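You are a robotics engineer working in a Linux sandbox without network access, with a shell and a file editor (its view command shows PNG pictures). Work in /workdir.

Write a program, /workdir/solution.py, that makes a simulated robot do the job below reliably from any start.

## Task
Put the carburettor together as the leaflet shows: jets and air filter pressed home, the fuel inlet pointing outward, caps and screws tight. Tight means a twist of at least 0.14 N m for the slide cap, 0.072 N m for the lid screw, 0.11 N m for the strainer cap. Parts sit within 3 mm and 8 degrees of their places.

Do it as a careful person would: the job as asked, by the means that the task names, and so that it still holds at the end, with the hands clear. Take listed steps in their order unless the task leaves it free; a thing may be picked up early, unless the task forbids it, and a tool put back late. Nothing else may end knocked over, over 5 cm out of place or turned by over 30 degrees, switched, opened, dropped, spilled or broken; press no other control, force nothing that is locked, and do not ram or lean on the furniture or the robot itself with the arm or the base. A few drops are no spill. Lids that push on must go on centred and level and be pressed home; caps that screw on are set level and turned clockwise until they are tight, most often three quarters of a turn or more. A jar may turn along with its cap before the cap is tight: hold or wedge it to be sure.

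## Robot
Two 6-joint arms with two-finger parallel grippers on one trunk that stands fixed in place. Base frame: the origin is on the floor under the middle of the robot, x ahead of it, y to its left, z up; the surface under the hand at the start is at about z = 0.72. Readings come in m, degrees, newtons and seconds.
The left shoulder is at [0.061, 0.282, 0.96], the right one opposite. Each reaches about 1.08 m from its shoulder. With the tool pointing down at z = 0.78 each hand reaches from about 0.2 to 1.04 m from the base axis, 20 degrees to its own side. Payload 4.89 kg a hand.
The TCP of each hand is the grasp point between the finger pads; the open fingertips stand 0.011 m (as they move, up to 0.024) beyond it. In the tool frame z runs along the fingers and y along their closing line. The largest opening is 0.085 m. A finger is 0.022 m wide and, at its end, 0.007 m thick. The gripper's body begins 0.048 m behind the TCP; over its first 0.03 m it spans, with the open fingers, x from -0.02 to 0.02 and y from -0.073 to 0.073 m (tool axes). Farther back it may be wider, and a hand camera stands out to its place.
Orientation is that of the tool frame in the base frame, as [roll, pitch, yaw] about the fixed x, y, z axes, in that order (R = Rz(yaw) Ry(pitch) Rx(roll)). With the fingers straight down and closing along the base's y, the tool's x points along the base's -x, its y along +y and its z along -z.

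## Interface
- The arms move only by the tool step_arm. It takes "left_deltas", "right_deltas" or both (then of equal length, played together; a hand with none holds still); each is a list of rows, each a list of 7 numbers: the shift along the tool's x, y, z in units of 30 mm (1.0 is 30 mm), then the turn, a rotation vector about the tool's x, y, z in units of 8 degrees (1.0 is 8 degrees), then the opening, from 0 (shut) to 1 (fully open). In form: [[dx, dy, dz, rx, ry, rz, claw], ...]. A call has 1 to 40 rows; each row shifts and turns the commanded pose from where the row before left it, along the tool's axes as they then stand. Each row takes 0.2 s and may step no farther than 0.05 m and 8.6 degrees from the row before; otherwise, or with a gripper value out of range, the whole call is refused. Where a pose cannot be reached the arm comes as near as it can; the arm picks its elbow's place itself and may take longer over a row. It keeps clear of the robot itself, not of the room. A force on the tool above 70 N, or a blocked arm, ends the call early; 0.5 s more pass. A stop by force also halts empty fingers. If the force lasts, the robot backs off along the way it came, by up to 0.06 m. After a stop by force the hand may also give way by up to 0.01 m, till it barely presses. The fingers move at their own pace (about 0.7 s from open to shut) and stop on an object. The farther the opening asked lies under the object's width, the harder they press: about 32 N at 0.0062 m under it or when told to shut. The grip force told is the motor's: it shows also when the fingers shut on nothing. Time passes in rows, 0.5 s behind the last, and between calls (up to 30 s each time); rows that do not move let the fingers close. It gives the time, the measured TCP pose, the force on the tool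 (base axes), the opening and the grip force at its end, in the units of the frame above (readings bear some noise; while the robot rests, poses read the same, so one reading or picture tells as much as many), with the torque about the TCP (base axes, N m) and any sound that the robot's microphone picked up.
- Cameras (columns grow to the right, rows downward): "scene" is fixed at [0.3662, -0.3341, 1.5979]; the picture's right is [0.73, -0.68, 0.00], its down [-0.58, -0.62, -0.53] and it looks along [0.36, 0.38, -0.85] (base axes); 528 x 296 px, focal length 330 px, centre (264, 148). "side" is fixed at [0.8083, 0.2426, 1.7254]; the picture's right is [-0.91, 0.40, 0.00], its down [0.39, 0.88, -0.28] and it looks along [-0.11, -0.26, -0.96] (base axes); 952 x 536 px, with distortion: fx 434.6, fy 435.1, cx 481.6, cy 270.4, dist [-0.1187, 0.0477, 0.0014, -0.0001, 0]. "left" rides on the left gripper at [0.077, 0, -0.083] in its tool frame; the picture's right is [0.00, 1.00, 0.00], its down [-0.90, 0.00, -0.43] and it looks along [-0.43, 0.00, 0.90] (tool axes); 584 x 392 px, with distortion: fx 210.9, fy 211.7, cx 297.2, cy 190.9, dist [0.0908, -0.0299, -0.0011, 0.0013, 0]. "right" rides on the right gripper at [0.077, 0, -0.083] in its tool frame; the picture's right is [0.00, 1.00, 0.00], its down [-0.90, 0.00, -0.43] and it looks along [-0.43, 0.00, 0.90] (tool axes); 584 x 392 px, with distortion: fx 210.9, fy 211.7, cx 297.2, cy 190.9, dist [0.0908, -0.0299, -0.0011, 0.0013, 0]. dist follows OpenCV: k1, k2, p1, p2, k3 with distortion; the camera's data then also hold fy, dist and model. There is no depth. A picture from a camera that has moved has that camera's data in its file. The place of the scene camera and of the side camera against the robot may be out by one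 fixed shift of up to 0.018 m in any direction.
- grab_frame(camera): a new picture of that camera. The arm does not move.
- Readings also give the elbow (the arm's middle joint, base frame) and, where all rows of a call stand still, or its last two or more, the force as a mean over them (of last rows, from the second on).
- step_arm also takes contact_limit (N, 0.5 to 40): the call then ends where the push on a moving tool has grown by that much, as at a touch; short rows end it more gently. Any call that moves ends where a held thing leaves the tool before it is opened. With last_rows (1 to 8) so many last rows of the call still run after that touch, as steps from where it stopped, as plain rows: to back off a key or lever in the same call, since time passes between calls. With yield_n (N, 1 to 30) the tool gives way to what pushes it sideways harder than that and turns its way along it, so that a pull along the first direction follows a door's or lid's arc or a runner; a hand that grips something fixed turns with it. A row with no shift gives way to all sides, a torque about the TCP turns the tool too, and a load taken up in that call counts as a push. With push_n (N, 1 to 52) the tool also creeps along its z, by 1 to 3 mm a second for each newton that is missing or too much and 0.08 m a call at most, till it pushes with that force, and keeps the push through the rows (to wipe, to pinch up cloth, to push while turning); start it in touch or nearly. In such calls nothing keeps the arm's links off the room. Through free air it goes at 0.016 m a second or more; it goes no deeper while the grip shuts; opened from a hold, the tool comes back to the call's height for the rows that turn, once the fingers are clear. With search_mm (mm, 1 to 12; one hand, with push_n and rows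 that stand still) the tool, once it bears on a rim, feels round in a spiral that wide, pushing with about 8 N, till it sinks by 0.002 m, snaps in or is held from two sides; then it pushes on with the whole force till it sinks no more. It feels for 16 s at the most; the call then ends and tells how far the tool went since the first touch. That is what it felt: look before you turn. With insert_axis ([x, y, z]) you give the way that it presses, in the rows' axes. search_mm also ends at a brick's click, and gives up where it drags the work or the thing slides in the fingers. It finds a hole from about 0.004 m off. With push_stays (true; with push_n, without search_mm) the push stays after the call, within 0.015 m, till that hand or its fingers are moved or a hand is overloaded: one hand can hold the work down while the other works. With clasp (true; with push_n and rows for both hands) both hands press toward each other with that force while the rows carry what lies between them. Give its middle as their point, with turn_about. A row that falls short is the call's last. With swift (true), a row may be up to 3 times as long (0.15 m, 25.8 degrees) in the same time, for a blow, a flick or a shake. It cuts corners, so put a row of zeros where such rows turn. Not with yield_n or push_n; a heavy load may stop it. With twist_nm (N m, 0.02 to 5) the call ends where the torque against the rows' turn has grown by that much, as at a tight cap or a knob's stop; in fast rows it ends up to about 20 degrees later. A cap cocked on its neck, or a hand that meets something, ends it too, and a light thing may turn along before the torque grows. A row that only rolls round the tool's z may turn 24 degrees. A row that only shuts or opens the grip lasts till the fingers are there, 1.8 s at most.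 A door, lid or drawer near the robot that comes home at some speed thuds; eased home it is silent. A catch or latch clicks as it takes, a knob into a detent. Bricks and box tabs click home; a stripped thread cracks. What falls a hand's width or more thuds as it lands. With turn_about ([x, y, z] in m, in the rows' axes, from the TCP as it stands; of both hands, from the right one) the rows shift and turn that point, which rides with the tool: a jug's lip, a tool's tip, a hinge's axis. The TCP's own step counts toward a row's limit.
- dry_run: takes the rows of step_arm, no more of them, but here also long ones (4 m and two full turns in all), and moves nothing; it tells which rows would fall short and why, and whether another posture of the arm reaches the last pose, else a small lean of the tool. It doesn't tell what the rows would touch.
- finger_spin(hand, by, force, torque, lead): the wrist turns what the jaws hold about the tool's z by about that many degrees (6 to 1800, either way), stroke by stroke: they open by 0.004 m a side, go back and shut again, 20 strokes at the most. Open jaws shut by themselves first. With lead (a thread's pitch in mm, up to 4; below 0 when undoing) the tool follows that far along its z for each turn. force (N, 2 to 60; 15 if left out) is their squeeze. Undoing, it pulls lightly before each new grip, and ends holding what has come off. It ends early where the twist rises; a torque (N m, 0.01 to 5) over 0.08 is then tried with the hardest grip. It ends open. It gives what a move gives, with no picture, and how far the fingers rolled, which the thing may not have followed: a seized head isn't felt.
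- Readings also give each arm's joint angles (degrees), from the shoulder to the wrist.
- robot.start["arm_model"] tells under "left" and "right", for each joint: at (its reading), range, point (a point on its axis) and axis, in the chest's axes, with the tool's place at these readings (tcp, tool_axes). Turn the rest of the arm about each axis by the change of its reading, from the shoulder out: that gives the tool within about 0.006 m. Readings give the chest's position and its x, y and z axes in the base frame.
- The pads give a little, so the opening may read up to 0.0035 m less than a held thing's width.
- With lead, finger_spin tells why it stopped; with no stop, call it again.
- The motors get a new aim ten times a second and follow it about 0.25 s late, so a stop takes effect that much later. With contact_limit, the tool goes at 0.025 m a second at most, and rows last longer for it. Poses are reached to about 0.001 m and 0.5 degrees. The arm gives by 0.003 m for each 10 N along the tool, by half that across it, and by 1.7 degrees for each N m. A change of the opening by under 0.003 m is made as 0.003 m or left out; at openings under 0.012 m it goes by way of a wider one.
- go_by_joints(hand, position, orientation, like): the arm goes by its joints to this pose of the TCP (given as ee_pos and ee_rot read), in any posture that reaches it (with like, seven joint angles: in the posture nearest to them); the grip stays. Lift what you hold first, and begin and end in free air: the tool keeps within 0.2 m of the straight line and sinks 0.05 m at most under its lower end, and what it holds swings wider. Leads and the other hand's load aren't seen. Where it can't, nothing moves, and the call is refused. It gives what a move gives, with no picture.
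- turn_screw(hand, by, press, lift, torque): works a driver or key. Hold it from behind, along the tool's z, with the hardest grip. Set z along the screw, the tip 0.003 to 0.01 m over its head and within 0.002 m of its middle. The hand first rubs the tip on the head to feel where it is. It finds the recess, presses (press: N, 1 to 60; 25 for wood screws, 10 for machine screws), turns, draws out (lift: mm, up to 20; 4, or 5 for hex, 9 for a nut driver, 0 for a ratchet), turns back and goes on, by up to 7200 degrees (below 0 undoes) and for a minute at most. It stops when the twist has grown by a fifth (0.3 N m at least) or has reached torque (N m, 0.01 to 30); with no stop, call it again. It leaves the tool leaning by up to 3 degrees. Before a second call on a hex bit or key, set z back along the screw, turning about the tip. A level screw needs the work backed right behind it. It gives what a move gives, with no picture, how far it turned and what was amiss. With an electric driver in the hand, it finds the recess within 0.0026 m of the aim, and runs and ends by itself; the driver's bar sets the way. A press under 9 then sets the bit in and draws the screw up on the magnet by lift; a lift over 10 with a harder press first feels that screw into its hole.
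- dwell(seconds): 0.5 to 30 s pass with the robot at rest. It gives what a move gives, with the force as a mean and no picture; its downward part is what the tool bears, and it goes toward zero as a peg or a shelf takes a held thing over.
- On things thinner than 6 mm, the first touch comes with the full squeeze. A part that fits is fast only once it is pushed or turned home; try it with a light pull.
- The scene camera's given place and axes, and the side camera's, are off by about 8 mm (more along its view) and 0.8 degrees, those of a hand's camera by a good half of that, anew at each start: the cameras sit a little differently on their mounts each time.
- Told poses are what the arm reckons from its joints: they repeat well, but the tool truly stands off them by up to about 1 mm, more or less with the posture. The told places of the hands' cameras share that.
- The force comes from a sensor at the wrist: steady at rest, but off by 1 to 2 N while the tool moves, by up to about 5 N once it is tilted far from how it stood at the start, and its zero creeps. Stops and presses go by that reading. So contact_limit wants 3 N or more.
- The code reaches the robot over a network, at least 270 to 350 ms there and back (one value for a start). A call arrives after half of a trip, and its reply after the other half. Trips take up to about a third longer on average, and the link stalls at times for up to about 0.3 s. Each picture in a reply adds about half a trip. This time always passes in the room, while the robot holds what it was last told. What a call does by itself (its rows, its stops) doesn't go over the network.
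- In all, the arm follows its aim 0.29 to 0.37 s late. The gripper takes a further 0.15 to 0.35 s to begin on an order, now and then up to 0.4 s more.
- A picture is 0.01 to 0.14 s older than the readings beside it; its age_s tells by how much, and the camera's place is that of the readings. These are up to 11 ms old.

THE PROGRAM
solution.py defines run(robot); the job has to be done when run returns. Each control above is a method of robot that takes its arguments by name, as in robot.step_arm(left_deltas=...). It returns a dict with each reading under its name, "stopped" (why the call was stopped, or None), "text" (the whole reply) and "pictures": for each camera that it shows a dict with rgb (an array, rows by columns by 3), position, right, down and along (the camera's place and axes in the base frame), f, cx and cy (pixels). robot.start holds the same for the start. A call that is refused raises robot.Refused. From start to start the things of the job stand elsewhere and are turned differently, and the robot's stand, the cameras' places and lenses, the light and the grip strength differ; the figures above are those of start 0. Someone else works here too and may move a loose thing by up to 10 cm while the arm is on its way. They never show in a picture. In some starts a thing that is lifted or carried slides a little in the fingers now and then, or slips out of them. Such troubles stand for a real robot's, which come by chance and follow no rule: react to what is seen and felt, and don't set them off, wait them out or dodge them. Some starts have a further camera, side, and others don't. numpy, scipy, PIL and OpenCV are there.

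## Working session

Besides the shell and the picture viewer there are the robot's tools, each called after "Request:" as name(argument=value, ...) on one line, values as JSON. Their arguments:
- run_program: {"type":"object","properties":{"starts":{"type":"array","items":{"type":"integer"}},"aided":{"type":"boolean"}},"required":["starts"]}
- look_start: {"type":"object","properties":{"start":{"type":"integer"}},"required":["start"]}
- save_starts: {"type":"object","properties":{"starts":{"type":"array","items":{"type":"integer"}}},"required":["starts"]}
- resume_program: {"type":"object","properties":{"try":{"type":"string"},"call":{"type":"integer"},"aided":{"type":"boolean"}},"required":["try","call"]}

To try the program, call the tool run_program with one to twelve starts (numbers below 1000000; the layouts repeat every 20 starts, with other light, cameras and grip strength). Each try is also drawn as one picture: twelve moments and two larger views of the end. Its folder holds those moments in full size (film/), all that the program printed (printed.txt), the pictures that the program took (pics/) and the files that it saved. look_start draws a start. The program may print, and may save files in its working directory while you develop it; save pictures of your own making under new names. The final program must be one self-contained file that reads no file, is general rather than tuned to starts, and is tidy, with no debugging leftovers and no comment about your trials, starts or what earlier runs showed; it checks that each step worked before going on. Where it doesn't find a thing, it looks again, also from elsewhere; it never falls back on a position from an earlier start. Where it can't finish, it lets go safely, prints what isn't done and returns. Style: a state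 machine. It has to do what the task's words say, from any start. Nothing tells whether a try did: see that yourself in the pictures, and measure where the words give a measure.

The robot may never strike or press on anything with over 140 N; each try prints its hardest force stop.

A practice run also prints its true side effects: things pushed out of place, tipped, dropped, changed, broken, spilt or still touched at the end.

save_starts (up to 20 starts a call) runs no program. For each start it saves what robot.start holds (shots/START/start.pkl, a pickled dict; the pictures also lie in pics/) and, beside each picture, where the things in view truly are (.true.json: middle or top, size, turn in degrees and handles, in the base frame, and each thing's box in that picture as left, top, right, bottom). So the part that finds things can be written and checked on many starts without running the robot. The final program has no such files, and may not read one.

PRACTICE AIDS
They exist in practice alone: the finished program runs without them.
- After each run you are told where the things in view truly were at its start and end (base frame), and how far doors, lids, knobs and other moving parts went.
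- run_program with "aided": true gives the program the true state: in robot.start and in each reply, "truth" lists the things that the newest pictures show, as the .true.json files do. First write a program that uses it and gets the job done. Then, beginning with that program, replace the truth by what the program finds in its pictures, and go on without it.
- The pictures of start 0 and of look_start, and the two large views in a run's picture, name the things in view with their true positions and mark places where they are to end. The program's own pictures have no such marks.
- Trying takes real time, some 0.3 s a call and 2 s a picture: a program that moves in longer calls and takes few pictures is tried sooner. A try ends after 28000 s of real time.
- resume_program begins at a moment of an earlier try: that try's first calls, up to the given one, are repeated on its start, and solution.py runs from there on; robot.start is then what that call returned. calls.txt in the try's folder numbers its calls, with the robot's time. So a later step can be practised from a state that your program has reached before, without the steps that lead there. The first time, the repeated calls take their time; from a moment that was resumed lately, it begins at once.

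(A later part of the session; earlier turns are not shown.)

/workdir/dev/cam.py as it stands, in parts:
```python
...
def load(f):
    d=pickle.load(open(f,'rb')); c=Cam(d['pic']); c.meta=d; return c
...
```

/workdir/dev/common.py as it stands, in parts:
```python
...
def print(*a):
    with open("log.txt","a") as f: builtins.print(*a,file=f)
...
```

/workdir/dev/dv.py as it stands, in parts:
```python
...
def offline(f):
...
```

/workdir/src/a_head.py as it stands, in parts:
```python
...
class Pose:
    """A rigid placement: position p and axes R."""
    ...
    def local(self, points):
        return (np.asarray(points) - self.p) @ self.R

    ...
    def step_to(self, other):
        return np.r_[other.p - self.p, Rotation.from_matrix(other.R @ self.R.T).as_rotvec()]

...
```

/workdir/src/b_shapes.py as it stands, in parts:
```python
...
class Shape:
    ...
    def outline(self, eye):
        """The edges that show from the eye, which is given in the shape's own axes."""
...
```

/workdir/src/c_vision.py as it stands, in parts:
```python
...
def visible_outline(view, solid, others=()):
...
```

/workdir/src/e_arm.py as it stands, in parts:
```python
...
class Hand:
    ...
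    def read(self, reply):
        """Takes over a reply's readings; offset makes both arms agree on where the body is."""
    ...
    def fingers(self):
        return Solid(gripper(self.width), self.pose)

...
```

```bash
cd /workdir && cat src/g_skills.py
```

```text
# ----------------------------------------------------------------------------------------- skills

def slant(bearing, elevation):
    return np.cos(np.radians(elevation)) * heading(bearing) + np.sin(np.radians(elevation)) * Z


def bearing_of(v):
    return np.degrees(np.arctan2(v[1], v[0]))


def look_around(hand, solid, skip):
    """Close pictures of a spot from three sides."""
    hand.set_opening(FULL_OPENING)
    points = solid.pose(solid.shape.feelers[:16])
    first = -1 if hand.roll(hand.aim) < 0 else 1
    views = [hand.look_at(points, [slant(180 + first * (roll + off), elevation)
                                   for off, elevation in ((0, 56), (25, 56), (-25, 56), (0, 70), (50, 66), (-50, 66))], skip)
             for roll in (105, 0, -105)]
    return [view for view in views if view]


def sharpen(solid, views, room, screens):
    """Refines a resting part's pose; on flat ground only its place and heading are in doubt."""
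    levels = GROUND.under(room.body.local(solid.skin))
    borne = GROUND.under(room.body.local(solid.middle) + 3 * MM * heading(np.arange(0, 360, 90))).min() == levels.max()
    upright = Z * np.sign(solid.pose.axis[2])
    flat = np.ptp(levels) == 0
    if borne and angle(solid.pose.axis, upright) < 7:
        level = swing(solid.pose.axis, upright) @ solid.pose.R
        solid, flat = fallen(Solid(solid.shape, Pose(solid.middle - level @ solid.shape.middle, level)), room), True
    freedom = np.r_[1.5 * MM, 1.5 * MM, 0.5 * MM, np.radians([0.2, 0.2, 4])] if flat else spread(1.5, 4)
    return refine(solid, views, freedom, screens, (3, 3, 2, 2, 1.5, 1.2))


def shut(hand, part, grip, solid):
    """Closes the fingers on the part and makes sure that they have it."""
    hand.set_opening(grip.width - 2.5 * MM if part.shape is GASKET else 0.0)
    hand.send([], 2)
    least = grip.width - (1.9 * MM if part.shape is GASKET else min(3.5 * MM, grip.width / 2))
    if not least < hand.width < grip.width + (5 if grip.purpose == ROUGH else 2.5) * MM:
        found = hand.width
        hand.set_opening(grip.opening)
        hand.slide(-0.03 * hand.pose.axis)
        raise Trouble(f"the fingers shut to {found / MM:.1f} mm, not on the {part.name}")
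    hand.load, hand.grip, hand.lost = Solid(part.shape, grip.pose.inverse() * solid.pose), grip, False
    part.holder = hand


def let_go(hand, part, opening, back=0.03):
    """Opens the fingers and draws them off the part."""
    if part.holder is hand:
        part.solid, part.holder = hand.held, None
    hand.load = None
    hand.set_opening(opening)
    hand.slide(-back * hand.pose.axis)


def fallen(solid, room):
    """The solid on the ground straight under where it is."""
    return Solid(solid.shape, solid.pose.shifted(-room.headroom(solid.skin) * Z))


def stand_off(grip, solid, gap):
    """The grip's pose, drawn back until the fingertips are so far from the part."""
    depth = finger_reach(grip.width) - grip.pose.local(solid.skin)[:, 2].min()
    return grip.pose.shifted(-(depth + gap) * grip.pose.axis)


def pick_up(hand, part, grip):
    room, solid = hand.room, part.solid
    hand.set_opening(grip.opening)
    hand.travel(stand_off(grip, solid, 0.012), 0.5 * MM)
    view = hand.snap()
    moved, share = refine(solid, [view], spread(1, 1), room.solids([part]))
    note("pre-grasp", share, length(moved.middle - solid.middle) / MM)
    way = grip.pose.p - hand.pose.p
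    overshoot = 2.5 * MM if grip.grounded else 0.0
    touched = hand.feel(grip.pose.axis * (dot(way, grip.pose.axis) + overshoot))
    short = dot(grip.pose.p - hand.pose.p, grip.pose.axis)
    note("approach", touched, short / MM)
    if touched and short > 2 * MM:
        hand.slide(-0.03 * hand.pose.axis)
        raise Trouble(f"the fingers met something over the {part.name}")
    if touched:
        hand.slide(-grip.pose.axis * (0.3 * MM + finger_reach(grip.width) - finger_reach(grip.opening)))
    shut(hand, part, grip, solid)
    if hand.slide(0.03 * Z):
        raise Trouble(f"the {part.name} did not come up")


def passing_room(giver, grip):
    """How much room the taker's fingers have beside the giver's."""
    taker = Solid(gripper(grip.opening), grip.pose)
    return min(a.shape.gap_to(a.pose.local(b.skin)) for a, b in ((taker, giver.fingers), (giver.fingers, taker)))


def passing_grips(giver, grips):
    """The grips that keep clear of the giver's fingers; those that close across the giver's cost least."""
    for grip in grips:
        grip.opening = grip.width + 9 * MM
        spare = passing_room(giver, grip)
        grip.cost += 2 * abs(dot(grip.pose.R[:, 1], giver.pose.R[:, 1])) - min(spare / MM, 2)
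        if spare > 0 and lies_between(grip, giver.held):
            yield grip


def meeting_pose(giver, grips):
    """A pose for the giver, with both hands near to straight down, at which the taker can come to the part."""
    taker, room, options = giver.other, giver.room, []
    for grip in sorted(grips, key=lambda grip: grip.cost)[:8]:
        relative = giver.pose.inverse() * grip.pose
        between = frame(Z - relative.axis, (0.6, 0.8, 0.1))
        for bearing, elevation, spin in itertools.product((0, 25, -25, 50, -50), (0, 15, -15, 35, -35), range(0, 360, 15)):
            axes = frame(slant(bearing - 90 * giver.sign, elevation), Z) @ turn(Z, spin) @ between.T
            lean = max(angle(axes[:, 2], -Z), angle(axes @ relative.axis, -Z))
            options.append((lean / 10 + abs(bearing) / 40 + grip.cost, axes, relative, grip))
    giver_spare = giver.checker()
    for _, axes, relative, grip in sorted(options, key=lambda option: option[0])[:1500]:
        for place in itertools.product((-0.14, -0.06), (-0.03,), (0.14, 0.2, 0.28)):
            pose = Pose(room.body(place), axes)
            takes = [pose * relative * Pose(-back * Z) for back in (0, 0.06)]
            if any(hand.links(p) is None or abs(hand.roll(p)) > 150 for hand, p in ((giver, pose), *zip([taker] * 2, takes))):
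                continue
            taker_spare = taker.checker(width=grip.opening, rival_pose=pose, meeting=True)
            if giver_spare(pose) > 0.015 and taker_spare(takes[0]) > 0 and taker_spare(takes[1]) > 0.015:
                return pose, pose * relative
    raise Trouble("the hands cannot meet")


def pass_on(giver, part, make_grips):
    """The other hand takes the part over, with one of the grips that make_grips offers."""
    taker = giver.other
    taker.park()
    pose, planned = meeting_pose(giver, list(passing_grips(giver, make_grips(part, giver.held))))
    giver.travel(pose)
    taker.set_opening(0.05)
    waiting = stand_off(Grip(READY, planned, part.top[1]), giver.held, 0.022)
    across = giver.pose.R[:, 1] * np.sign(dot(giver.pose.R[:, 1], Z - X))
    views = [taker.look_at(planned(finger_reach(0) * Z)[None],
                           [unit(side * across - ahead * planned.axis) for side in (1, -1) for ahead in (0.6, 0.9, 1.3)]),
             taker.look([waiting * Pose(-back * Z, turn(Z, roll)) for back in (0, 0.02) for roll in (0, 15, -15)], 0.005)]
    views = [view for view in views if view]
    seen, share = track(giver.held, giver.pose, views, [giver.fingers])
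    note("passing", len(views), share, giver.held.pose.step_to(seen.pose), views=views, solid=seen)
    if len(views) < 2 or share < 0.25:
        raise Trouble(f"the {part.name} does not show in the fingers")
    giver.hold(seen)
    grips = [grip for grip in passing_grips(giver, make_grips(part, seen))
             if taker.checker(width=grip.opening, meeting=True)(grip.pose) > 0]
    if not grips:
        raise Trouble(f"the {part.name} has slid too far into the fingers")
    grip = min(grips, key=lambda grip: grip.cost + length(planned.step_to(grip.pose)[3:]) * 2)
    taker.set_opening(grip.opening)
    taker.follow([stand_off(grip, seen, 0.008)], 0.4 * MM)
    touched = taker.feel(grip.pose.axis * dot(grip.pose.p - taker.pose.p, grip.pose.axis))
    note("taker", touched, taker.pose.local(grip.pose.p) / MM)
    if touched and length(grip.pose.p - taker.pose.p) > 1.5 * MM:
        taker.slide(-0.03 * taker.pose.axis)
        raise Trouble("the hands met too soon")
    shut(taker, part, grip, seen)
    let_go(giver, part, giver.grip.width + 12 * MM, 0.05)
    giver.park()


def free_spots(room, part):
    """Places on the board with nothing near them, the handiest first."""
    spots = room.body(np.array(list(itertools.product(range(-100, 71, 10), range(-320, 321, 10), [0]))) * MM)
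    cloud = room.cloud([part])[::7]
    spare = np.array([length((cloud - spot)[:, :2]).min() for spot in spots]) - part.shape.reach
    spare[BODY.pieces[0].distance(room.body.local(spots) + 4 * MM * Z) < 0.02] = 0
    return spots[np.argsort(length(spots - part.holder.tips) / 15 - np.minimum(spare, 0.035))]


def set_down(hand, part, poses):
    """Lowers the part to the ground in the first of the tool poses that has room, and lets go."""
    spare = hand.checker(width=hand.width + 10 * MM, carrying=False)
    for pose in poses:
        lowest = hand.room.headroom(pose(np.vstack([hand.load.skin, gripper(hand.width).skin])))
        pose = pose.shifted((0.012 - lowest) * Z)
        if spare(pose) > 6 * MM and hand.plan(pose):
            hand.travel(pose)
            hand.feel(-0.016 * Z)
            let_go(hand, part, hand.width + 10 * MM, 0.04)
            return
    raise Trouble(f"there is no room to put the {part.name} down")


def over_seat(room, part, height, spin):
    """The part's pose on its seat's axis, with its foot at this height."""
    return room.body * Pose((*part.seat[:2], height), turn(Z, spin))


def fitting_spin(hand, part, load):
    """Of the ways round in which the part may go in, the one that suits the hand best, and what it costs."""
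    spare = hand.checker([part], hand.grip.width + 5 * MM if hand.load else part.top[1] + 5 * MM, carrying=False)
    options = [(np.inf, 0)]
    for spin in range(0, 360, 15 if part.shape.is_round else 180 if part.two_ended else 360):
        pose = over_seat(hand.room, part, part.release + 4 * MM, spin) * load.inverse()
        room_left = min(spare(pose), spare(pose.shifted(0.03 * Z)))
        if room_left > 0.5 * MM:
            options.append((max(4 - room_left / MM, 0) + angle(pose.R[:, 0], hand.sign * Y - X) / 60, spin))
    return min(options)[::-1]


def measure_held(hand, part):
    """Finds the held part against the body, with the hand's own camera and from the side with the other."""
    room, other = hand.room, hand.other
    foot = hand.held.skin[np.argsort(hand.held.skin[:, 2])[:150:10]]
    side = bearing_of(hand.pose.R[:, 1] * np.sign(dot(hand.pose.R[:, 1], other.sign * Y - 0.8 * X)))
    other.set_opening(FULL_OPENING)
    views = [hand.snap(), other.look_at(foot, [slant(side + off, elevation) for elevation in (28, 40)
                                               for off in (0, 20, -20, 40, -40, 180, 60, -60)])]
    screens = [hand.fingers, *(solid for solid in room.solids() if solid.shape not in FITTINGS)]
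    views = [register(view, room.body, [hand.held] + [s for s in screens if s.shape is not BODY]) for view in views if view]
    seen, share = track(hand.held, hand.pose, views, screens)
    note("held", len(views), share, hand.held.pose.step_to(seen.pose), views=views, solid=seen)
    if share < 0.25:
        raise Trouble(f"the {part.name} does not show in the fingers")
    hand.hold(seen)


def fingers_over(hand, point, width, skip):
    """An upright tool pose with the fingertips at the point, turned to where there is most room."""
    spare = hand.checker(skip, width)
    poses = [tips_at(point, down(yaw), width) for yaw in range(0, 360, 15)]
    return max(poses, key=lambda pose: min(spare(pose.shifted(3 * MM * Z)) / MM, 3)
               - abs(hand.roll(pose) - hand.roll(hand.aim)) / 90)


def press_on(hand, part, start, force):
    """Presses on the part's top with the shut fingers; gives how much too high it still stands."""
    room = hand.room
    hand.set_opening(0.0)
    pose = fingers_over(hand, room.body((*part.seat[:2], part.crown)), 0.0, [part])
    hand.travel(pose.shifted((start - part.crown + 6 * MM) * Z))
    hand.feel((part.crown - start - 10 * MM) * Z)
    first = room.height(hand.tips) - part.crown
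    if force > 4:
        hand.feel(-(max(first, 0) + force / STIFFNESS + 4 * MM) * Z, force - 4, 0.002)
    excess = room.height(hand.tips) - part.crown
    note("press", first / MM, excess / MM, hand.force, hand.reply["text"][-200:])
    hand.slide(0.03 * Z)
    return excess


def tighten(hand, torque, idle, push):
    """Turns clockwise in small steps until the wrist feels the torque; tells whether it did."""
    for _ in range(14):
        hand.twist(5, push_n=push)
        note("twist", hand.moment[2] - idle, hand.room.height(hand.tips) / MM)
        if hand.moment[2] - idle >= torque:
            return True
    return False
```

```bash
cd /workdir && cat src/h_machine.py dev/common.py dev/dv.py dev/mk.sh dev/e11.py
```

```text
# ------------------------------------------------------------------------------- the state machine

CALIBRATION_VIEWS = [(0, 11, 0.14), (0, -35, 0.16), (45, -35, 0.16), (90, -35, 0.16), (90, 11, 0.14),
                     (45, 11, 0.14), (-45, 11, 0.14), (-90, 11, 0.14), (-90, -15, 0.15), (-45, -30, 0.16)]
SEARCH_ORDER = [SCREWDRIVER, FILTER, LID, GASKET, SLIDE_CAP, FLOAT, STRAINER_CAP, SLIDE, MAIN_JET, SPRING, STRAINER,
                IDLE_JET, SCREW]
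MOST_SETBACKS = 2


class Assembly:
    """Each state is a method that does its work and returns the next state."""

    def __init__(self, robot):
        self.robot, self.room = robot, Room(make_parts())
        self.hands = right, left = Hand(robot, "right", self.room), Hand(robot, "left", self.room)
        right.other, left.other = left, right
        self.part = self.hand = self.resting_place = None
        self.setbacks, self.spin = 0, 0

    def step(self, state):
        try:
            return state()
        except (Trouble, self.robot.Refused) as trouble:
            print(f"{state.__name__}: {trouble}")
            self.setbacks += 1
            return self.recover

    def by_nearness(self, point):
        return sorted(self.hands, key=lambda hand: -hand.sign * self.room.body.local(point)[1] + (hand.sign > 0) * 0.02)

    def calibrate(self):
        """Finds the body, and with it how each camera sits on its hand."""
        room = self.room
        level = 0.72 + BOARD_THICKNESS
        _, room.body = max((find_plate(hand.view(self.robot.start["pictures"][hand.side]), level) for hand in self.hands),
                           key=lambda found: found[0])
        room.leaflet = room.body * Pose((0.14, 0.047, -BOARD_THICKNESS), turn(Y, LEAFLET_LEAN))
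        for hand in self.hands:
            hand.other.park()
            views = []
            for yaw, tilt, distance in CALIBRATION_VIEWS:
                axes = turn(Z, -hand.sign * yaw) @ turn(Y, tilt) @ down(0)
                views.append(hand.look([Pose(room.body(0.075 * Z) - axes @ (distance * unit((-0.2, 0, 1)) + CAMERA), axes)]))
            views = [view for view in views if view]
            hand.wood = wood_colour(views, room.body)
            for view in views:
                view.balance(hand.wood)
            hand.mount, body, share = calibrate(views, room.body, hand.mount)
            note("calibrated", len(views), share, body.p, Pose().step_to(hand.mount))
            if hand is self.hands[0]:
                room.body = body
            else:
                hand.offset = room.body.p - body.p
                hand.aim = hand.aim.shifted(hand.offset)
                hand.read(hand.reply)
        return self.survey

    def survey(self):
        """Looks over the whole board and finds every part that is still loose, the large ones first."""
        room, views = self.room, []
        for hand in reversed(self.hands):
            hand.other.park()
            hand.set_opening(FULL_OPENING)
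            for k, y in enumerate(np.arange(0.03, 0.5, 0.065)):
                ways = [turn(Z, -hand.sign * yaw) @ turn(Y, tilt) @ down(0)
                        for yaw, tilt in ((90, 8), (90, 0), (60, 0), (90, -10), (45, -15))]
                views.append(hand.look(Pose(room.body((0.07 if k % 2 else -0.09, hand.sign * (y - back), 0.2)) - axes @ CAMERA, axes)
                                       for back in (0, 0.03, 0.06, 0.1) for axes in ways))
        views = [view for view in views if view]
        room.leaflet = find_leaflet(views, room.body * Pose((0.16, 0.047, -BOARD_THICKNESS), turn(Y, LEAFLET_LEAN)))
        loose = [part for part in room.parts if not part.done]
        views = [view.without(room.solids(loose)) for view in views]
        for part in sorted(loose, key=lambda part: SEARCH_ORDER.index(part.shape)):
            score, part.solid = find(part, views, room)
            note("survey", part.name, score, room.body.local(part.solid.middle) / MM, solid=part.solid)
            views = [view.without([part.solid]) for view in views]
        return self.choose

    def choose(self):
        """Turns to the next part of the leaflet."""
        part = next((part for part in self.room.parts if not part.done), None)
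        if part is not self.part:
            self.part, self.setbacks = part, 0
        return self.locate if part else self.finish

    def locate(self):
        """Looks closely where the part was last seen, and follows it if it lies elsewhere now."""
        room, part = self.room, self.part
        for _ in range(3):
            hand = self.by_nearness(part.solid.middle)[0]
            hand.other.park()
            views = look_around(hand, part.solid, [part])
            screens = room.solids([part])
            masked = [view.without(screens) for view in views]
            score, solid = find(part, masked, room, (part.solid.middle, 0.015 + part.shape.reach / 2), 2)
            if score < 0.15:
                score, solid = find(part, masked, room, (part.solid.middle, 0.14))
            if score < 0.15:
                note("locate failed", score, views=views, solid=solid)
                return self.survey
            shift = length(solid.middle - part.solid.middle)
            part.solid, share = sharpen(solid, views, room, screens)
            if part.fit == TOOL:
                part.solid.pose.R = frame(part.solid.pose.axis, Z)
            note("locate", len(views), score, share, shift / MM, views=views, solid=part.solid)
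            if shift < 0.03:
                return self.pick
        raise Trouble(f"the {part.name} does not stay in its place")

    def pick(self):
        """Takes the part ready to fit if it stands, to pass it on if it lies, or else anyhow."""
        room, part, solid = self.room, self.part, self.part.solid
        tilt = angle(solid.pose.axis, Z)
        if part.fit == TOOL and not self.loose_screws() and length(solid.skin - self.resting_place(part.shape.skin)).max() < 0.025:
            part.done = True
            return self.choose
        for rough, hand in itertools.product((False, True), self.by_nearness(solid.middle)):
            if rough:
                grips = rough_grips(part, solid, room)
            elif tilt < 35:
                grips = list(ready_grips(part, solid))
                for grip in grips if not part.shape.is_round else ():
                    grip.cost += fitting_spin(hand, part, grip.pose.inverse() * solid.pose)[1]
            else:
                grips = foot_grips(part, solid) if tilt > 140 else stem_grips(part, solid, room)
            hand.other.park()
            grip = best_grip(hand, part, grips)
            if grip:
                note("grip", hand.side, grip.purpose, grip.opening / MM, grip.cost, angle(grip.pose.axis, -Z), grip.grounded)
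                pick_up(hand, part, grip)
                if part.fit == TOOL and not self.resting_place:
                    self.resting_place = solid.pose
                return self.carry
        raise Trouble(f"there is no room to take the {part.name}")

    def loose_screws(self):
        return [part for part in self.room.parts if part.shape is SCREW and not part.tight]

    def carry(self):
        if self.part.fit == TOOL and not self.loose_screws():
            return self.put_back
        return {READY: self.align, PASSING: self.hand_over, ROUGH: self.set_aside}[self.part.holder.grip.purpose]

    def set_aside(self):
        """Puts the part down in the open, to be taken anew."""
        hand = self.part.holder
        poses = (Pose(spot - axes @ hand.load.middle, axes) for spot in free_spots(self.room, self.part)[:12]
                 for axes in (turn(Z, yaw) @ hand.pose.R for yaw in (0, 45, -45, 90, -90, 180)))
        set_down(hand, self.part, poses)
        return self.locate

    def hand_over(self):
        pass_on(self.part.holder, self.part, ready_grips)
        return self.align

    def hover(self, gap):
        """The tool pose that holds the part so far over its seat's mouth."""
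        return over_seat(self.room, self.part, self.part.entry + gap, self.spin) * self.part.holder.load.pose.inverse()

    def align(self):
        """Brings the part over its seat and measures how it sits in the fingers."""
        part = self.part
        self.hand = hand = part.holder
        hand.other.park()
        if part.fit == TOOL:
            part.seat = self.loose_screws()[0].seat
        self.spin, cost = fitting_spin(hand, part, hand.load.pose)
        if cost == np.inf:
            raise Trouble(f"there is no room to fit the {part.name} with this grip")
        hand.travel(self.hover(0.018))
        if hand.feel(-0.012 * Z):
            hand.slide(0.006 * Z)
        measure_held(hand, part)
        hand.other.park()
        return self.drive if part.fit == TOOL else self.insert

    def insert(self):
        """Lowers the part into its seat by feel."""
        part, hand = self.part, self.part.holder

        def above_release():
            return self.room.height(hand.held.pose.p) - part.release

        slack = 0.5 * (part.entry - part.release) if part.fit != FLANGE else 3 * MM
        hand.follow([self.hover(2 * MM)], 0.25 * MM)
        touched = hand.feel(-(above_release() + 1.5 * MM) * Z)
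        note("lowered", touched, self.room.body.local(hand.held.pose.p) / MM, hand.force)
        if part.shape is LID or touched and part.shape is not GASKET:
            hand.search(6)
            note("searched", self.room.body.local(hand.held.pose.p) / MM, hand.force)
        if above_release() > slack:
            hand.slide(0.02 * Z)
            raise Trouble(f"the {part.name} does not go in")
        return self.screw_on if part.fit == CAP else self.release

    def release(self):
        part, hand = self.part, self.part.holder
        let_go(hand, part, hand.grip.width + 5 * MM, 0.02)
        part.solid = Solid(part.shape, over_seat(self.room, part, part.seat[2], self.spin))
        return self.press_home

    def press_home(self):
        """Feels whether the part has gone all the way down; a push fit is pressed until it has."""
        part, hand = self.part, self.hand
        excess = press_on(hand, part, part.crown + 8 * MM, 38 if part.fit == PRESS else 4)
        tr(TRUE_NAMES.get(part.name, part.name))
        part.done = True
        return self.choose

    def drive(self):
        """Turns a screw in with the screwdriver until it is tight, then feels that its head is down."""
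        hand, screw = self.part.holder, self.loose_screws()[0]
        hand.follow([self.hover(5 * MM)], 0.25 * MM)
        idle, stopped = hand.moment[2], None
        for _ in range(5):
            stopped = hand.read(self.robot.turn_screw(hand=hand.side, by=3600, press=10, lift=4, torque=0.12))["stopped"]
            hand.aim = hand.pose
            if stopped:
                break
        tight = "twist" in (stopped or "") and tighten(hand, screw.torque, idle, 8)
        if tight:
            hand.twist(-3, push_n=8)
        hand.slide(0.03 * Z)
        tr("lid screw")
        if not tight:
            raise Trouble(f"the {screw.name} did not tighten: {stopped}")
        hand.park()
        if press_on(hand.other, screw, screw.crown, 4) > 1.5 * MM - SCREW_TRAVEL:
            raise Trouble(f"the head of the {screw.name} is not down")
        screw.tight = True
        return self.carry

    def put_back(self):
        """Lays the screwdriver down as it was found."""
        if self.part.holder.grip.purpose == READY:
            pass_on(self.part.holder, self.part, return_grips)
        hand = self.part.holder
        hand.other.park()
        set_down(hand, self.part, [self.resting_place * hand.load.pose.inverse()])
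        return self.locate

    def screw_on(self):
        return None

    def recover(self):
        """After a setback: finds out what the hands still hold, and goes on from there."""
        part = self.part
        for hand in self.hands:
            hand.read(self.robot.dwell(seconds=0.5))
            hand.aim = hand.pose
            if hand.load and (hand.lost or hand.width < hand.grip.width - 4 * MM):
                if part.holder is hand:
                    part.solid, part.holder = fallen(hand.held, self.room), None
                hand.load = None
        if self.setbacks > MOST_SETBACKS:
            return self.finish
        return self.carry if part.holder else self.locate

    def finish(self):
        return None


import pickle,os,time,builtins,glob
def print(*a):
    with open("log.txt","a") as f: builtins.print(*a,file=f)
np.set_printoptions(precision=4,suppress=True,linewidth=190)
class Spy:
    """Counts calls and keeps the newest truth."""
    def __init__(s,robot,n=0): s.r=robot; s.n=n; s.start=robot.start; s.Refused=robot.Refused; s.truth={}; s.t0=time.time(); s.clock=0
    def __getattr__(s,name):
        f=getattr(s.r,name)
        def g(**k):
            s.n+=1; o=f(**k); s.last=o; s.clock=o.get('clock',s.clock)
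            if name=='grab_frame' and 'truth' in o:
                T={}
                for t in o['truth']: T.setdefault(t['name'],[]).append(t)
                s.truth=T
            ex=[l for l in extra(o) if l.strip() and 'changed by as much as was asked' not in l]
            if ex and name!='grab_frame': print(f'      [{s.n} {name}]',' | '.join(l[:400] for l in ex))
            return o
        return g
SPY=None
def extra(o):
    return [l for l in o['text'].split('\n') if not l.startswith(('left_','right_','chest','clock','left joints','right joints'))]
TRUE_NAMES={'spring':'slide spring','gasket':'lid gasket','lid':'chamber lid','near lid screw':'lid screw','far lid screw':'lid screw','screwdriver':'cross screwdriver','strainer':'fuel strainer'}
SHAPE_NAMES={SLIDE:'throttle slide',SPRING:'slide spring',SLIDE_CAP:'slide cap',MAIN_JET:'main jet',IDLE_JET:'idle jet',FLOAT:'float',GASKET:'lid gasket',LID:'chamber lid',SCREW:'lid screw',SCREWDRIVER:'cross screwdriver',STRAINER:'fuel strainer',STRAINER_CAP:'strainer cap',FILTER:'air filter'}
def crop(v,mid,half=0.025,size=200,solid=None,gamma=0.8):
    mid=np.array(mid); d=unit(mid-v.pose.p); ex=unit(np.cross(v.pose.R[:,1],d)); ey=np.cross(d,ex); res=2*half/size
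    t=(np.arange(size)-size/2)*res; px=v.project(mid+t[None,:,None]*ex+t[:,None,None]*ey).astype(np.float32)
    im=cv2.remap(v.rgb,px,None,cv2.INTER_CUBIC)[:,:,::-1]; im=(255*(im/255.)**gamma).astype(np.uint8).copy()
    if solid is not None:
        o=visible_outline(v,solid); r=solid.pose(o.points)-v.pose.p; Q=v.pose.p+r*(dot(mid-v.pose.p,d)/dot(r,d))[:,None]-mid
        for x,y,k in zip(Q@ex/res+size/2,Q@ey/res+size/2,o.outer): cv2.circle(im,(int(round(x)),int(round(y))),0,(255,0,255) if k==0 else (0,255,0),-1)
    return im
def fmt(x):
    if isinstance(x,np.ndarray) and x.shape==(6,): return f'{(x[:3]*1e3).round(1)}mm {np.degrees(x[3:]).round(1)}deg'
    if isinstance(x,np.ndarray): return str(x.round(2))
    if isinstance(x,(float,np.floating)): return f'{x:.2f}'
    return str(x)
def note(*a,views=None,solid=None):
    tail=''
    if solid is not None and SPY.truth.get(SHAPE_NAMES.get(solid.shape)):
        t=min(SPY.truth[SHAPE_NAMES[solid.shape]],key=lambda t:length(t['centre']-solid.middle))
        tail=f" | err {((solid.middle-t['centre'])*1e3).round(1)} tilt {angle(solid.pose.axis,Z):.0f}/{t['tilt']}"
    print(f'   {SPY.n}:',*map(fmt,a),tail)
    if views and solid is not None:
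        name=f'n{SPY.n:04d}_{a[0]}'
        cv2.imwrite(name+'.png',np.hstack([crop(v,solid.middle,max(solid.shape.reach*1.4,0.018),220,solid) for v in views]))
        pickle.dump(dict(views=[pack(v) for v in views],shape=SHAPE_NAMES.get(solid.shape),pose=(solid.pose.p,solid.pose.R),job=freeze(JOB)),open(name+'.pkl','wb'))
def pack(view):
    return dict(png=cv2.imencode('.png',view.rgb)[1],told=(view.told.p,view.told.R),pose=(view.pose.p,view.pose.R),focal=view.focal,centre=view.centre,lens=view.lens,wood=view.wood,
        tool=(view.fingers.pose.p,view.fingers.pose.R),width=view.width)
def pp(p): return None if p is None else (p.p,p.R)
def up(p): return None if p is None else Pose(*p)
def freeze(job):
    simple={k:v for k,v in job.__dict__.items() if isinstance(v,(int,float,str,bool,np.floating)) or v is None}
    return dict(n=SPY.n,model=SPY.start['arm_model'],body=pp(job.room.body),leaflet=pp(job.room.leaflet),simple=simple,part=job.part and job.part.name,rest=pp(job.resting_place),hand=job.hand and job.hand.side,
        hands={h.side:dict(mount=pp(h.mount),wood=h.wood,offset=h.offset,aim=pp(h.aim),pose=pp(h.pose),width=h.width,opening=h.opening,load=h.load and pp(h.load.pose),grip=h.grip and (h.grip.purpose,pp(h.grip.pose),h.grip.width,h.grip.cost,h.grip.opening,h.grip.grounded)) for h in job.hands},
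        parts={p.name:dict(pose=p.solid and pp(p.solid.pose),holder=p.holder and p.holder.side,done=p.done,tight=p.tight,seat=p.seat,entry=p.entry,release=p.release) for p in job.room.parts})
def thaw(job,d):
    job.room.body,job.room.leaflet=up(d['body']),up(d['leaflet']); job.__dict__.update(d['simple']); job.resting_place=up(d.get('rest'))
    H={h.side:h for h in job.hands}; job.hand=H.get(d.get('hand'))
    for p in job.room.parts:
        e=d['parts'][p.name]; p.solid=e['pose'] and Solid(p.shape,up(e['pose'])); p.holder=e['holder'] and H[e['holder']]; p.done=e['done']; p.tight=e.get('tight',False)
        if p.fit==TOOL: p.seat=e['seat']
        if p.name==d['part']: job.part=p
    for h in job.hands:
        e=d['hands'][h.side]; h.mount,h.wood,h.offset,h.opening=up(e['mount']),e['wood'],e['offset'],e['opening']
        h.read(SPY.start); h.aim=up(e['aim'])
        h.load=e['load'] and Solid(job.part.shape,up(e['load']))
        if e['grip']: g=e['grip']; h.grip=Grip(g[0],up(g[1]),*g[2:])
JOB=None
def begin(robot,resume=None,state=None):
    """resume: path of a checkpoint."""
    global SPY,JOB
    d=resume and pickle.load(open(resume,'rb'))
    if d: robot.start['arm_model']=d['model']
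    if state: d['state']=state
    SPY=Spy(robot,d['n'] if d else 0); JOB=Assembly(SPY)
    if d: thaw(JOB,d)
    return JOB,(getattr(JOB,d['state']) if d and 'state' in d else JOB.calibrate)
def play(job,state,until=None):
    step=job.step
    while state:
        name=state.__name__
        if until and until(job,name): break
        d=freeze(job); d['state']=name
        if not os.path.exists(f'c{SPY.n:04d}.pkl'): pickle.dump(d,open(f'c{SPY.n:04d}.pkl','wb'))
        print(f'{SPY.n} {name} {job.part.name if job.part else ""}  t={SPY.clock:.0f} real={time.time()-SPY.t0:.0f}')
        state=step(state)
    d=freeze(job); d['state']=state.__name__ if state else None; os.path.exists(f'c{SPY.n:04d}.pkl') or pickle.dump(d,open(f'c{SPY.n:04d}.pkl','wb')); print('END',SPY.n,d['state'],f'real={time.time()-SPY.t0:.0f}')
def tr(*names,cam='side'):
    SPY.grab_frame(camera=cam)
    for n in names:
        for t in SPY.truth.get(n,[]): print('   TRUE',n,((np.array(t['centre'])-JOB.room.body.p)*1e3).round(1),t['yaw'],t['tilt'],(np.array(t['foot_top_z'])*1e3-732).round())
def rep(h,tag=''):
    print('   ',tag,'tips',np.round(h.room.body.local(h.tips)*1e3,1),'roll',round(h.roll(h.pose)),'F',h.force,'M',h.moment,'w',h.width,h.reply[h.side+'_grasp_force'])
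import sys,pickle,glob,json,time,builtins
import numpy as np
for _f in sorted(glob.glob('/workdir/src/[a-y]_*.py'))+['/workdir/dev/common.py']: exec(compile(open(_f).read(),_f,'exec'))
print=builtins.print
def note(*a,views=None,solid=None): print('  ',*map(fmt,a))
def shot_truth(s):
    th={}
    for f in glob.glob(f'/workdir/shots/{s%20}/pics/*.true.json'):
        for t in json.load(open(f))['things']: th.setdefault(t['name'],{})[tuple(t['centre'])]=t
    return {k:list(v.values()) for k,v in th.items()}
def shot_body(s):
    g=shot_truth(s)['lid gasket'][0]['centre']; return Pose([g[0]-.05,g[1]-.225,.732])
def show(im,name='tmp/a.png'): cv2.imwrite('/workdir/'+name,im)
def tile(ims,cols):
    h=max(i.shape[0] for i in ims); w=max(i.shape[1] for i in ims)
    ims=[np.pad(i,((0,h-i.shape[0]),(0,w-i.shape[1]),(0,0))) for i in ims]
    while len(ims)%cols: ims.append(ims[0]*0)
    return np.vstack([np.hstack(ims[i:i+cols]) for i in range(0,len(ims),cols)])
def unpack(d):
    told=Pose(*d['told']); rgb=d['rgb'] if 'rgb' in d else cv2.imdecode(d['png'],1)
    pic=dict(rgb=rgb,position=told.p,right=told.R[:,0],down=told.R[:,1],along=told.R[:,2],f=d['focal'][0],fy=d['focal'][1],cx=d['centre'][0],cy=d['centre'][1],dist=d['lens'])
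    return View(pic,told.inverse()*Pose(*d['pose']),d['wood'],Pose(*d['tool']),d['width'])
def load_view(f): return unpack(pickle.load(open(f,'rb')))
def load_run(s,run='014'):
    d=pickle.load(open(f'/workdir/runs/{run}_start{s}/state.pkl','rb'))
    return Pose(*d['body']),[load_view(f) for f in sorted(glob.glob(f'/workdir/runs/{run}_start{s}/survey_*.pkl'))]
def near_views(views,p,n=4):
    p=np.array(p); return sorted([v for v in views if v.sees(p[None])[0]],key=lambda v:length(v.pose.p-p))[:n]
class Fake:
    """A robot that goes wherever it is told."""
    Refused=ValueError
    def __init__(s,d):
        s.poses={k:Pose(e['pose'][0]-e['offset'],e['pose'][1]) for k,e in d['hands'].items()}; s.w={k:e['width'] for k,e in d['hands'].items()}
        s.start=dict(s.reply(),arm_model=d['model']); s.start['chest position']=[0,0,.96]
    def reply(s):
        o=dict(stopped=None,text='')
        for k,p in s.poses.items():
            o.update({k+'_ee_pos':p.p,k+'_ee_rot':Rotation.from_matrix(p.R).as_euler('xyz',degrees=True),k+'_wrist_force':[0,0,0],k+'_moment':[0,0,0],k+'_gripper_width':s.w[k],k+'_grasp_force':0})
        return o
    def step_arm(s,**k):
        for side in s.poses:
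            for r in k.get(side+'_deltas',[]):
                s.poses[side]=s.poses[side]*Pose(np.array(r[:3])*.03,Rotation.from_rotvec(np.array(r[3:6])*8,degrees=True).as_matrix())
                if r[6]>0: s.w[side]=r[6]*.085
        return s.reply()
def offline(f):
    d=pickle.load(open('/workdir/runs/'+f+'.pkl','rb')); n=d if 'job' in d else None; d=d.get('job',d)
    global SPY,JOB
    r=Fake(d); SPY=Spy(r); JOB=Assembly(r); thaw(JOB,d)
    if n:
        shape=[k for k,v in SHAPE_NAMES.items() if v==n['shape']][0]
        return JOB,[unpack(v) for v in n['views']],Solid(shape,Pose(*n['pose']))
    return JOB
#!/bin/bash
cd /workdir; cat src/[a-y]_*.py dev/common.py "$@" > solution.py; python3 -m py_compile solution.py && rm -rf __pycache__
def run(robot):
    job,st=begin(robot,'/workdir/runs/029_start7/c0674.pkl')
    part=job.part; h=part.holder; room=job.room; h.aim=h.pose
    def st(tag):
        h.read(SPY.dwell(seconds=0.5)); SPY.grab_frame(camera='side')
        sc=[t for t in SPY.truth['lid screw'] if t['centre'][0]<0.64]
        print(tag,'roll %.1f'%h.roll(h.pose),'Mz',h.moment[2],'F',h.force,'z %.1f'%(room.height(h.tips)*1e3),'w',h.width,[t['yaw'] for t in sc],SPY.truth['cross screwdriver'][0]['yaw'])
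    st('start')
    h.send([],3,push_n=8); st('push')
    for k in range(16):
        h.twist(4,push_n=8); st(k)
    for k in range(6):
        h.twist(-4,push_n=8); st(-k)
```

```bash
cd /workdir && python3 - <<'E'
import json,glob
f=glob.glob('shots/7/pics/*side*.true.json')[0]
d=json.load(open(f))
for t in d['things']: print({k:v for k,v in t.items() if k!='box'})
print([k for k in d])
E
ls runs/033_start7 | tail -30; ls tmp | head -80; tail -20 runs/033_start7/log.txt
```

```text
{'name': 'throttle slide', 'centre': [0.751, -0.034, 0.75], 'size': [0.019, 0.019, 0.036], 'yaw': 150.0, 'tilt': 0, 'foot_top_z': [0.732, 0.768]}
{'name': 'slide spring', 'centre': [0.739, 0.048, 0.748], 'size': [0.011, 0.011, 0.032], 'yaw': -102.0, 'tilt': 0, 'foot_top_z': [0.732, 0.764]}
{'name': 'float', 'centre': [0.669, 0.238, 0.749], 'size': [0.03, 0.03, 0.034], 'yaw': -136.0, 'tilt': 0, 'foot_top_z': [0.732, 0.766]}
{'name': 'lid gasket', 'centre': [0.69, 0.325, 0.745], 'size': [0.048, 0.073, 0.002], 'yaw': -90.0, 'tilt': 0, 'foot_top_z': [0.744, 0.745]}
{'name': 'chamber lid', 'centre': [0.612, 0.466, 0.748], 'size': [0.056, 0.073, 0.032], 'yaw': 121.0, 'tilt': 0, 'foot_top_z': [0.732, 0.764]}
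{'name': 'fuel strainer', 'centre': [0.721, 0.405, 0.742], 'size': [0.012, 0.012, 0.02], 'yaw': 147.0, 'tilt': 0, 'foot_top_z': [0.732, 0.752]}
{'name': 'slide cap', 'centre': [0.726, -0.185, 0.743], 'size': [0.034, 0.034, 0.022], 'yaw': 61.0, 'tilt': 0, 'foot_top_z': [0.732, 0.754]}
{'name': 'main jet', 'centre': [0.619, -0.086, 0.737], 'size': [0.011, 0.011, 0.037], 'yaw': -62.0, 'tilt': 84, 'foot_top_z': [0.728, 0.745]}
{'name': 'idle jet', 'centre': [0.752, -0.104, 0.736], 'size': [0.008, 0.008, 0.029], 'yaw': 23.0, 'tilt': 90, 'foot_top_z': [0.731, 0.741]}
{'name': 'air filter', 'centre': [0.64, -0.213, 0.753], 'size': [0.056, 0.056, 0.043], 'yaw': -15.0, 'tilt': 0, 'foot_top_z': [0.732, 0.775]}
{'name': 'lid screw', 'centre': [0.701, 0.451, 0.735], 'size': [0.009, 0.009, 0.018], 'yaw': 104.0, 'tilt': 80, 'foot_top_z': [0.728, 0.743]}
{'name': 'lid screw', 'centre': [0.697, 0.473, 0.735], 'size': [0.009, 0.009, 0.018], 'yaw': 51.0, 'tilt': 80, 'foot_top_z': [0.728, 0.743]}
{'name': 'strainer cap', 'centre': [0.56, 0.25, 0.741], 'size': [0.026, 0.026, 0.019], 'yaw': -24.0, 'tilt': 0, 'foot_top_z': [0.732, 0.751]}
{'name': 'carburettor body', 'centre': [0.64, 0.1, 0.775], 'size': [0.18, 0.144, 0.086], 'yaw': -90.0, 'tilt': 0, 'foot_top_z': [0.732, 0.818]}
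{'name': 'carburettor board', 'centre': [0.625, 0.1, 0.739], 'size': [0.78, 0.27, 0.038], 'yaw': -90.0, 'tilt': 0, 'foot_top_z': [0.72, 0.758]}
{'name': 'leaflet', 'centre': [0.881, 0.147, 0.853], 'size': [0.42, 0.193, 0.265], 'yaw': -90.0, 'tilt': 0, 'foot_top_z': [0.72, 0.985]}
['time_s', 'things']
c0674.pkl
c0693.pkl
c0704.pkl
c0726.pkl
c0752.pkl
c0759.pkl
c0769.pkl
c0780.pkl
c0789.pkl
calls.txt
film
film.png
log.txt
n0703_held.pkl
n0703_held.png
n0736_passing.pkl
n0736_passing.png
n0759_locate.pkl
n0759_locate.png
n0769_locate.pkl
n0769_locate.png
n0788_held.pkl
n0788_held.png
pics
printed.txt
solution.py
a.png
a1.png
a10.png
b.png
close
conv.py
kinds.py
lay.py
leaf.png
left.png
right.png
scene.png
side.png
state_7.pkl
state_x.pkl
t.py
t2.py
t3.py
t4.py
xl.npy
xr.npy
chest position: [-0.0, -0.0, 0.9599]
chest axes: [[1.0, 0.0, 0.0], [0.0, 1.0, 0.0], [0.0, 0.0, 1.0]] 
726 carry screwdriver  t=2046 real=340
726 put_back screwdriver  t=2046 real=340
   736: passing 2 0.77 [ -1.2  -7.5 -10.2]mm [ 0.9  0.3 -0.4]deg  | err [ 0.1  5.3 -3.6] tilt 43/42
   742: taker False [ 0.23  1.23 -0.3 ] 
752 locate screwdriver  t=2116 real=381
   759: locate 3 0.23 0.68 2.76  | err [-0.2  1.8 -4.5] tilt 86/0
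759 pick screwdriver  t=2134 real=389
759 choose screwdriver  t=2134 real=389
759 locate strainer  t=2134 real=389
   769: locate 3 0.36 0.81 1.09  | err [-0.1  0.7 -0.5] tilt 0/0
769 pick strainer  t=2164 real=400
   769: grip left ready 24.00 0 0.01 False 
   776: pre-grasp 0.63 0.64 
   777: approach False 0.35 
780 carry strainer  t=2192 real=407
780 align strainer  t=2192 real=407
   788: held 2 0.89 [-2.   1.7 -1.2]mm [ 2.2  2.3 -0. ]deg  | err [ 0.1  0.5 -2. ] tilt 3/0
END 789 insert real=424
```

View /workdir/tmp/leaf.png

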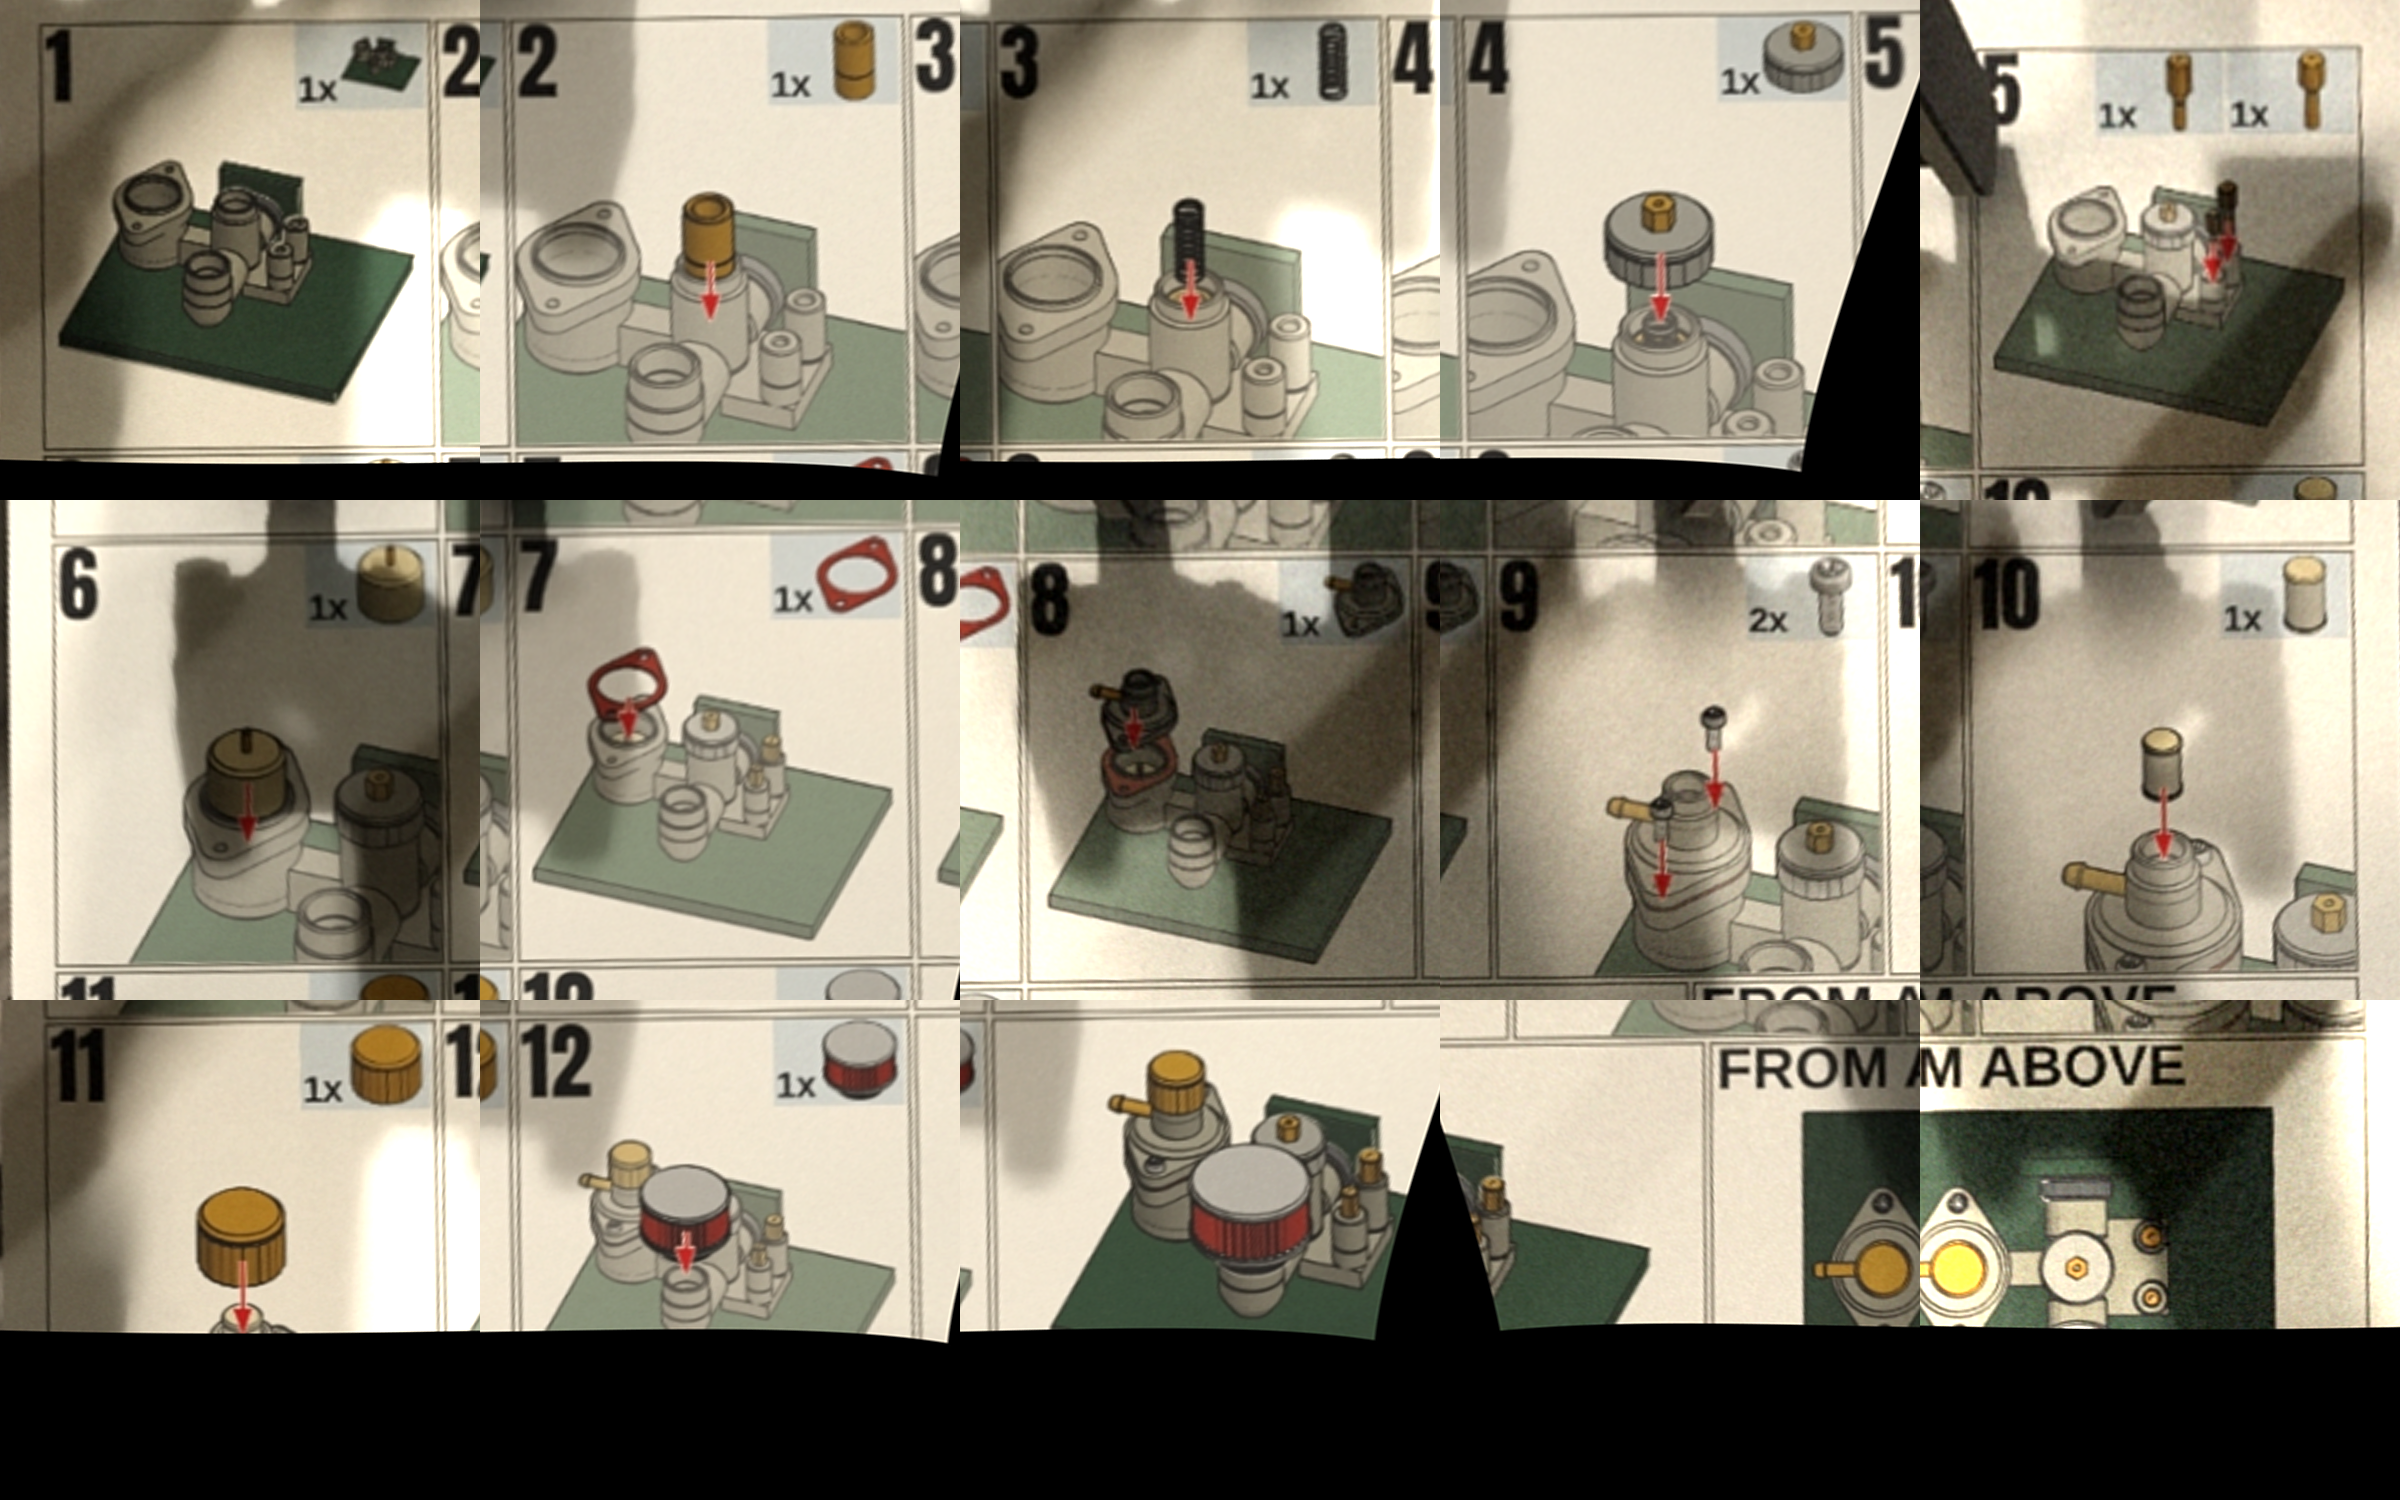

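View /workdir/runs/033_start7/n0788_held.png

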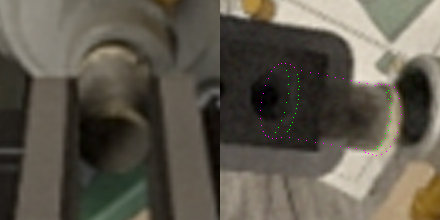

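```bash
cd /workdir && cat > tmp/t.py <<'E'
exec(open('/workdir/dev/dv.py').read())
job,views,solid=offline('033_start7/n0788_held')
for v in views:
    print('eye in tool',v.fingers.pose.local(v.pose.p)*1e3, 'told',v.fingers.pose.local(v.told.p)*1e3, len(visible_outline(v,solid).points), len(solid.shape.outline(solid.pose.local(v.pose.p)).points))
for h in job.hands: print(h.side,Pose().step_to(h.mount))
E
python3 tmp/t.py
```

```text
eye in tool [ 80.09    -0.7834 -90.9725] told [ 78.2753   0.1878 -82.5012] 0 86
eye in tool [ 72.534    4.9735 -87.8873] told [ 76.384    0.2859 -81.9159] 101 101
right [ 0.0038  0.0059 -0.0041 -0.0006  0.0044  0.0029]
left [-0.0008  0.0021 -0.0071 -0.0019  0.0101  0.0069]
```

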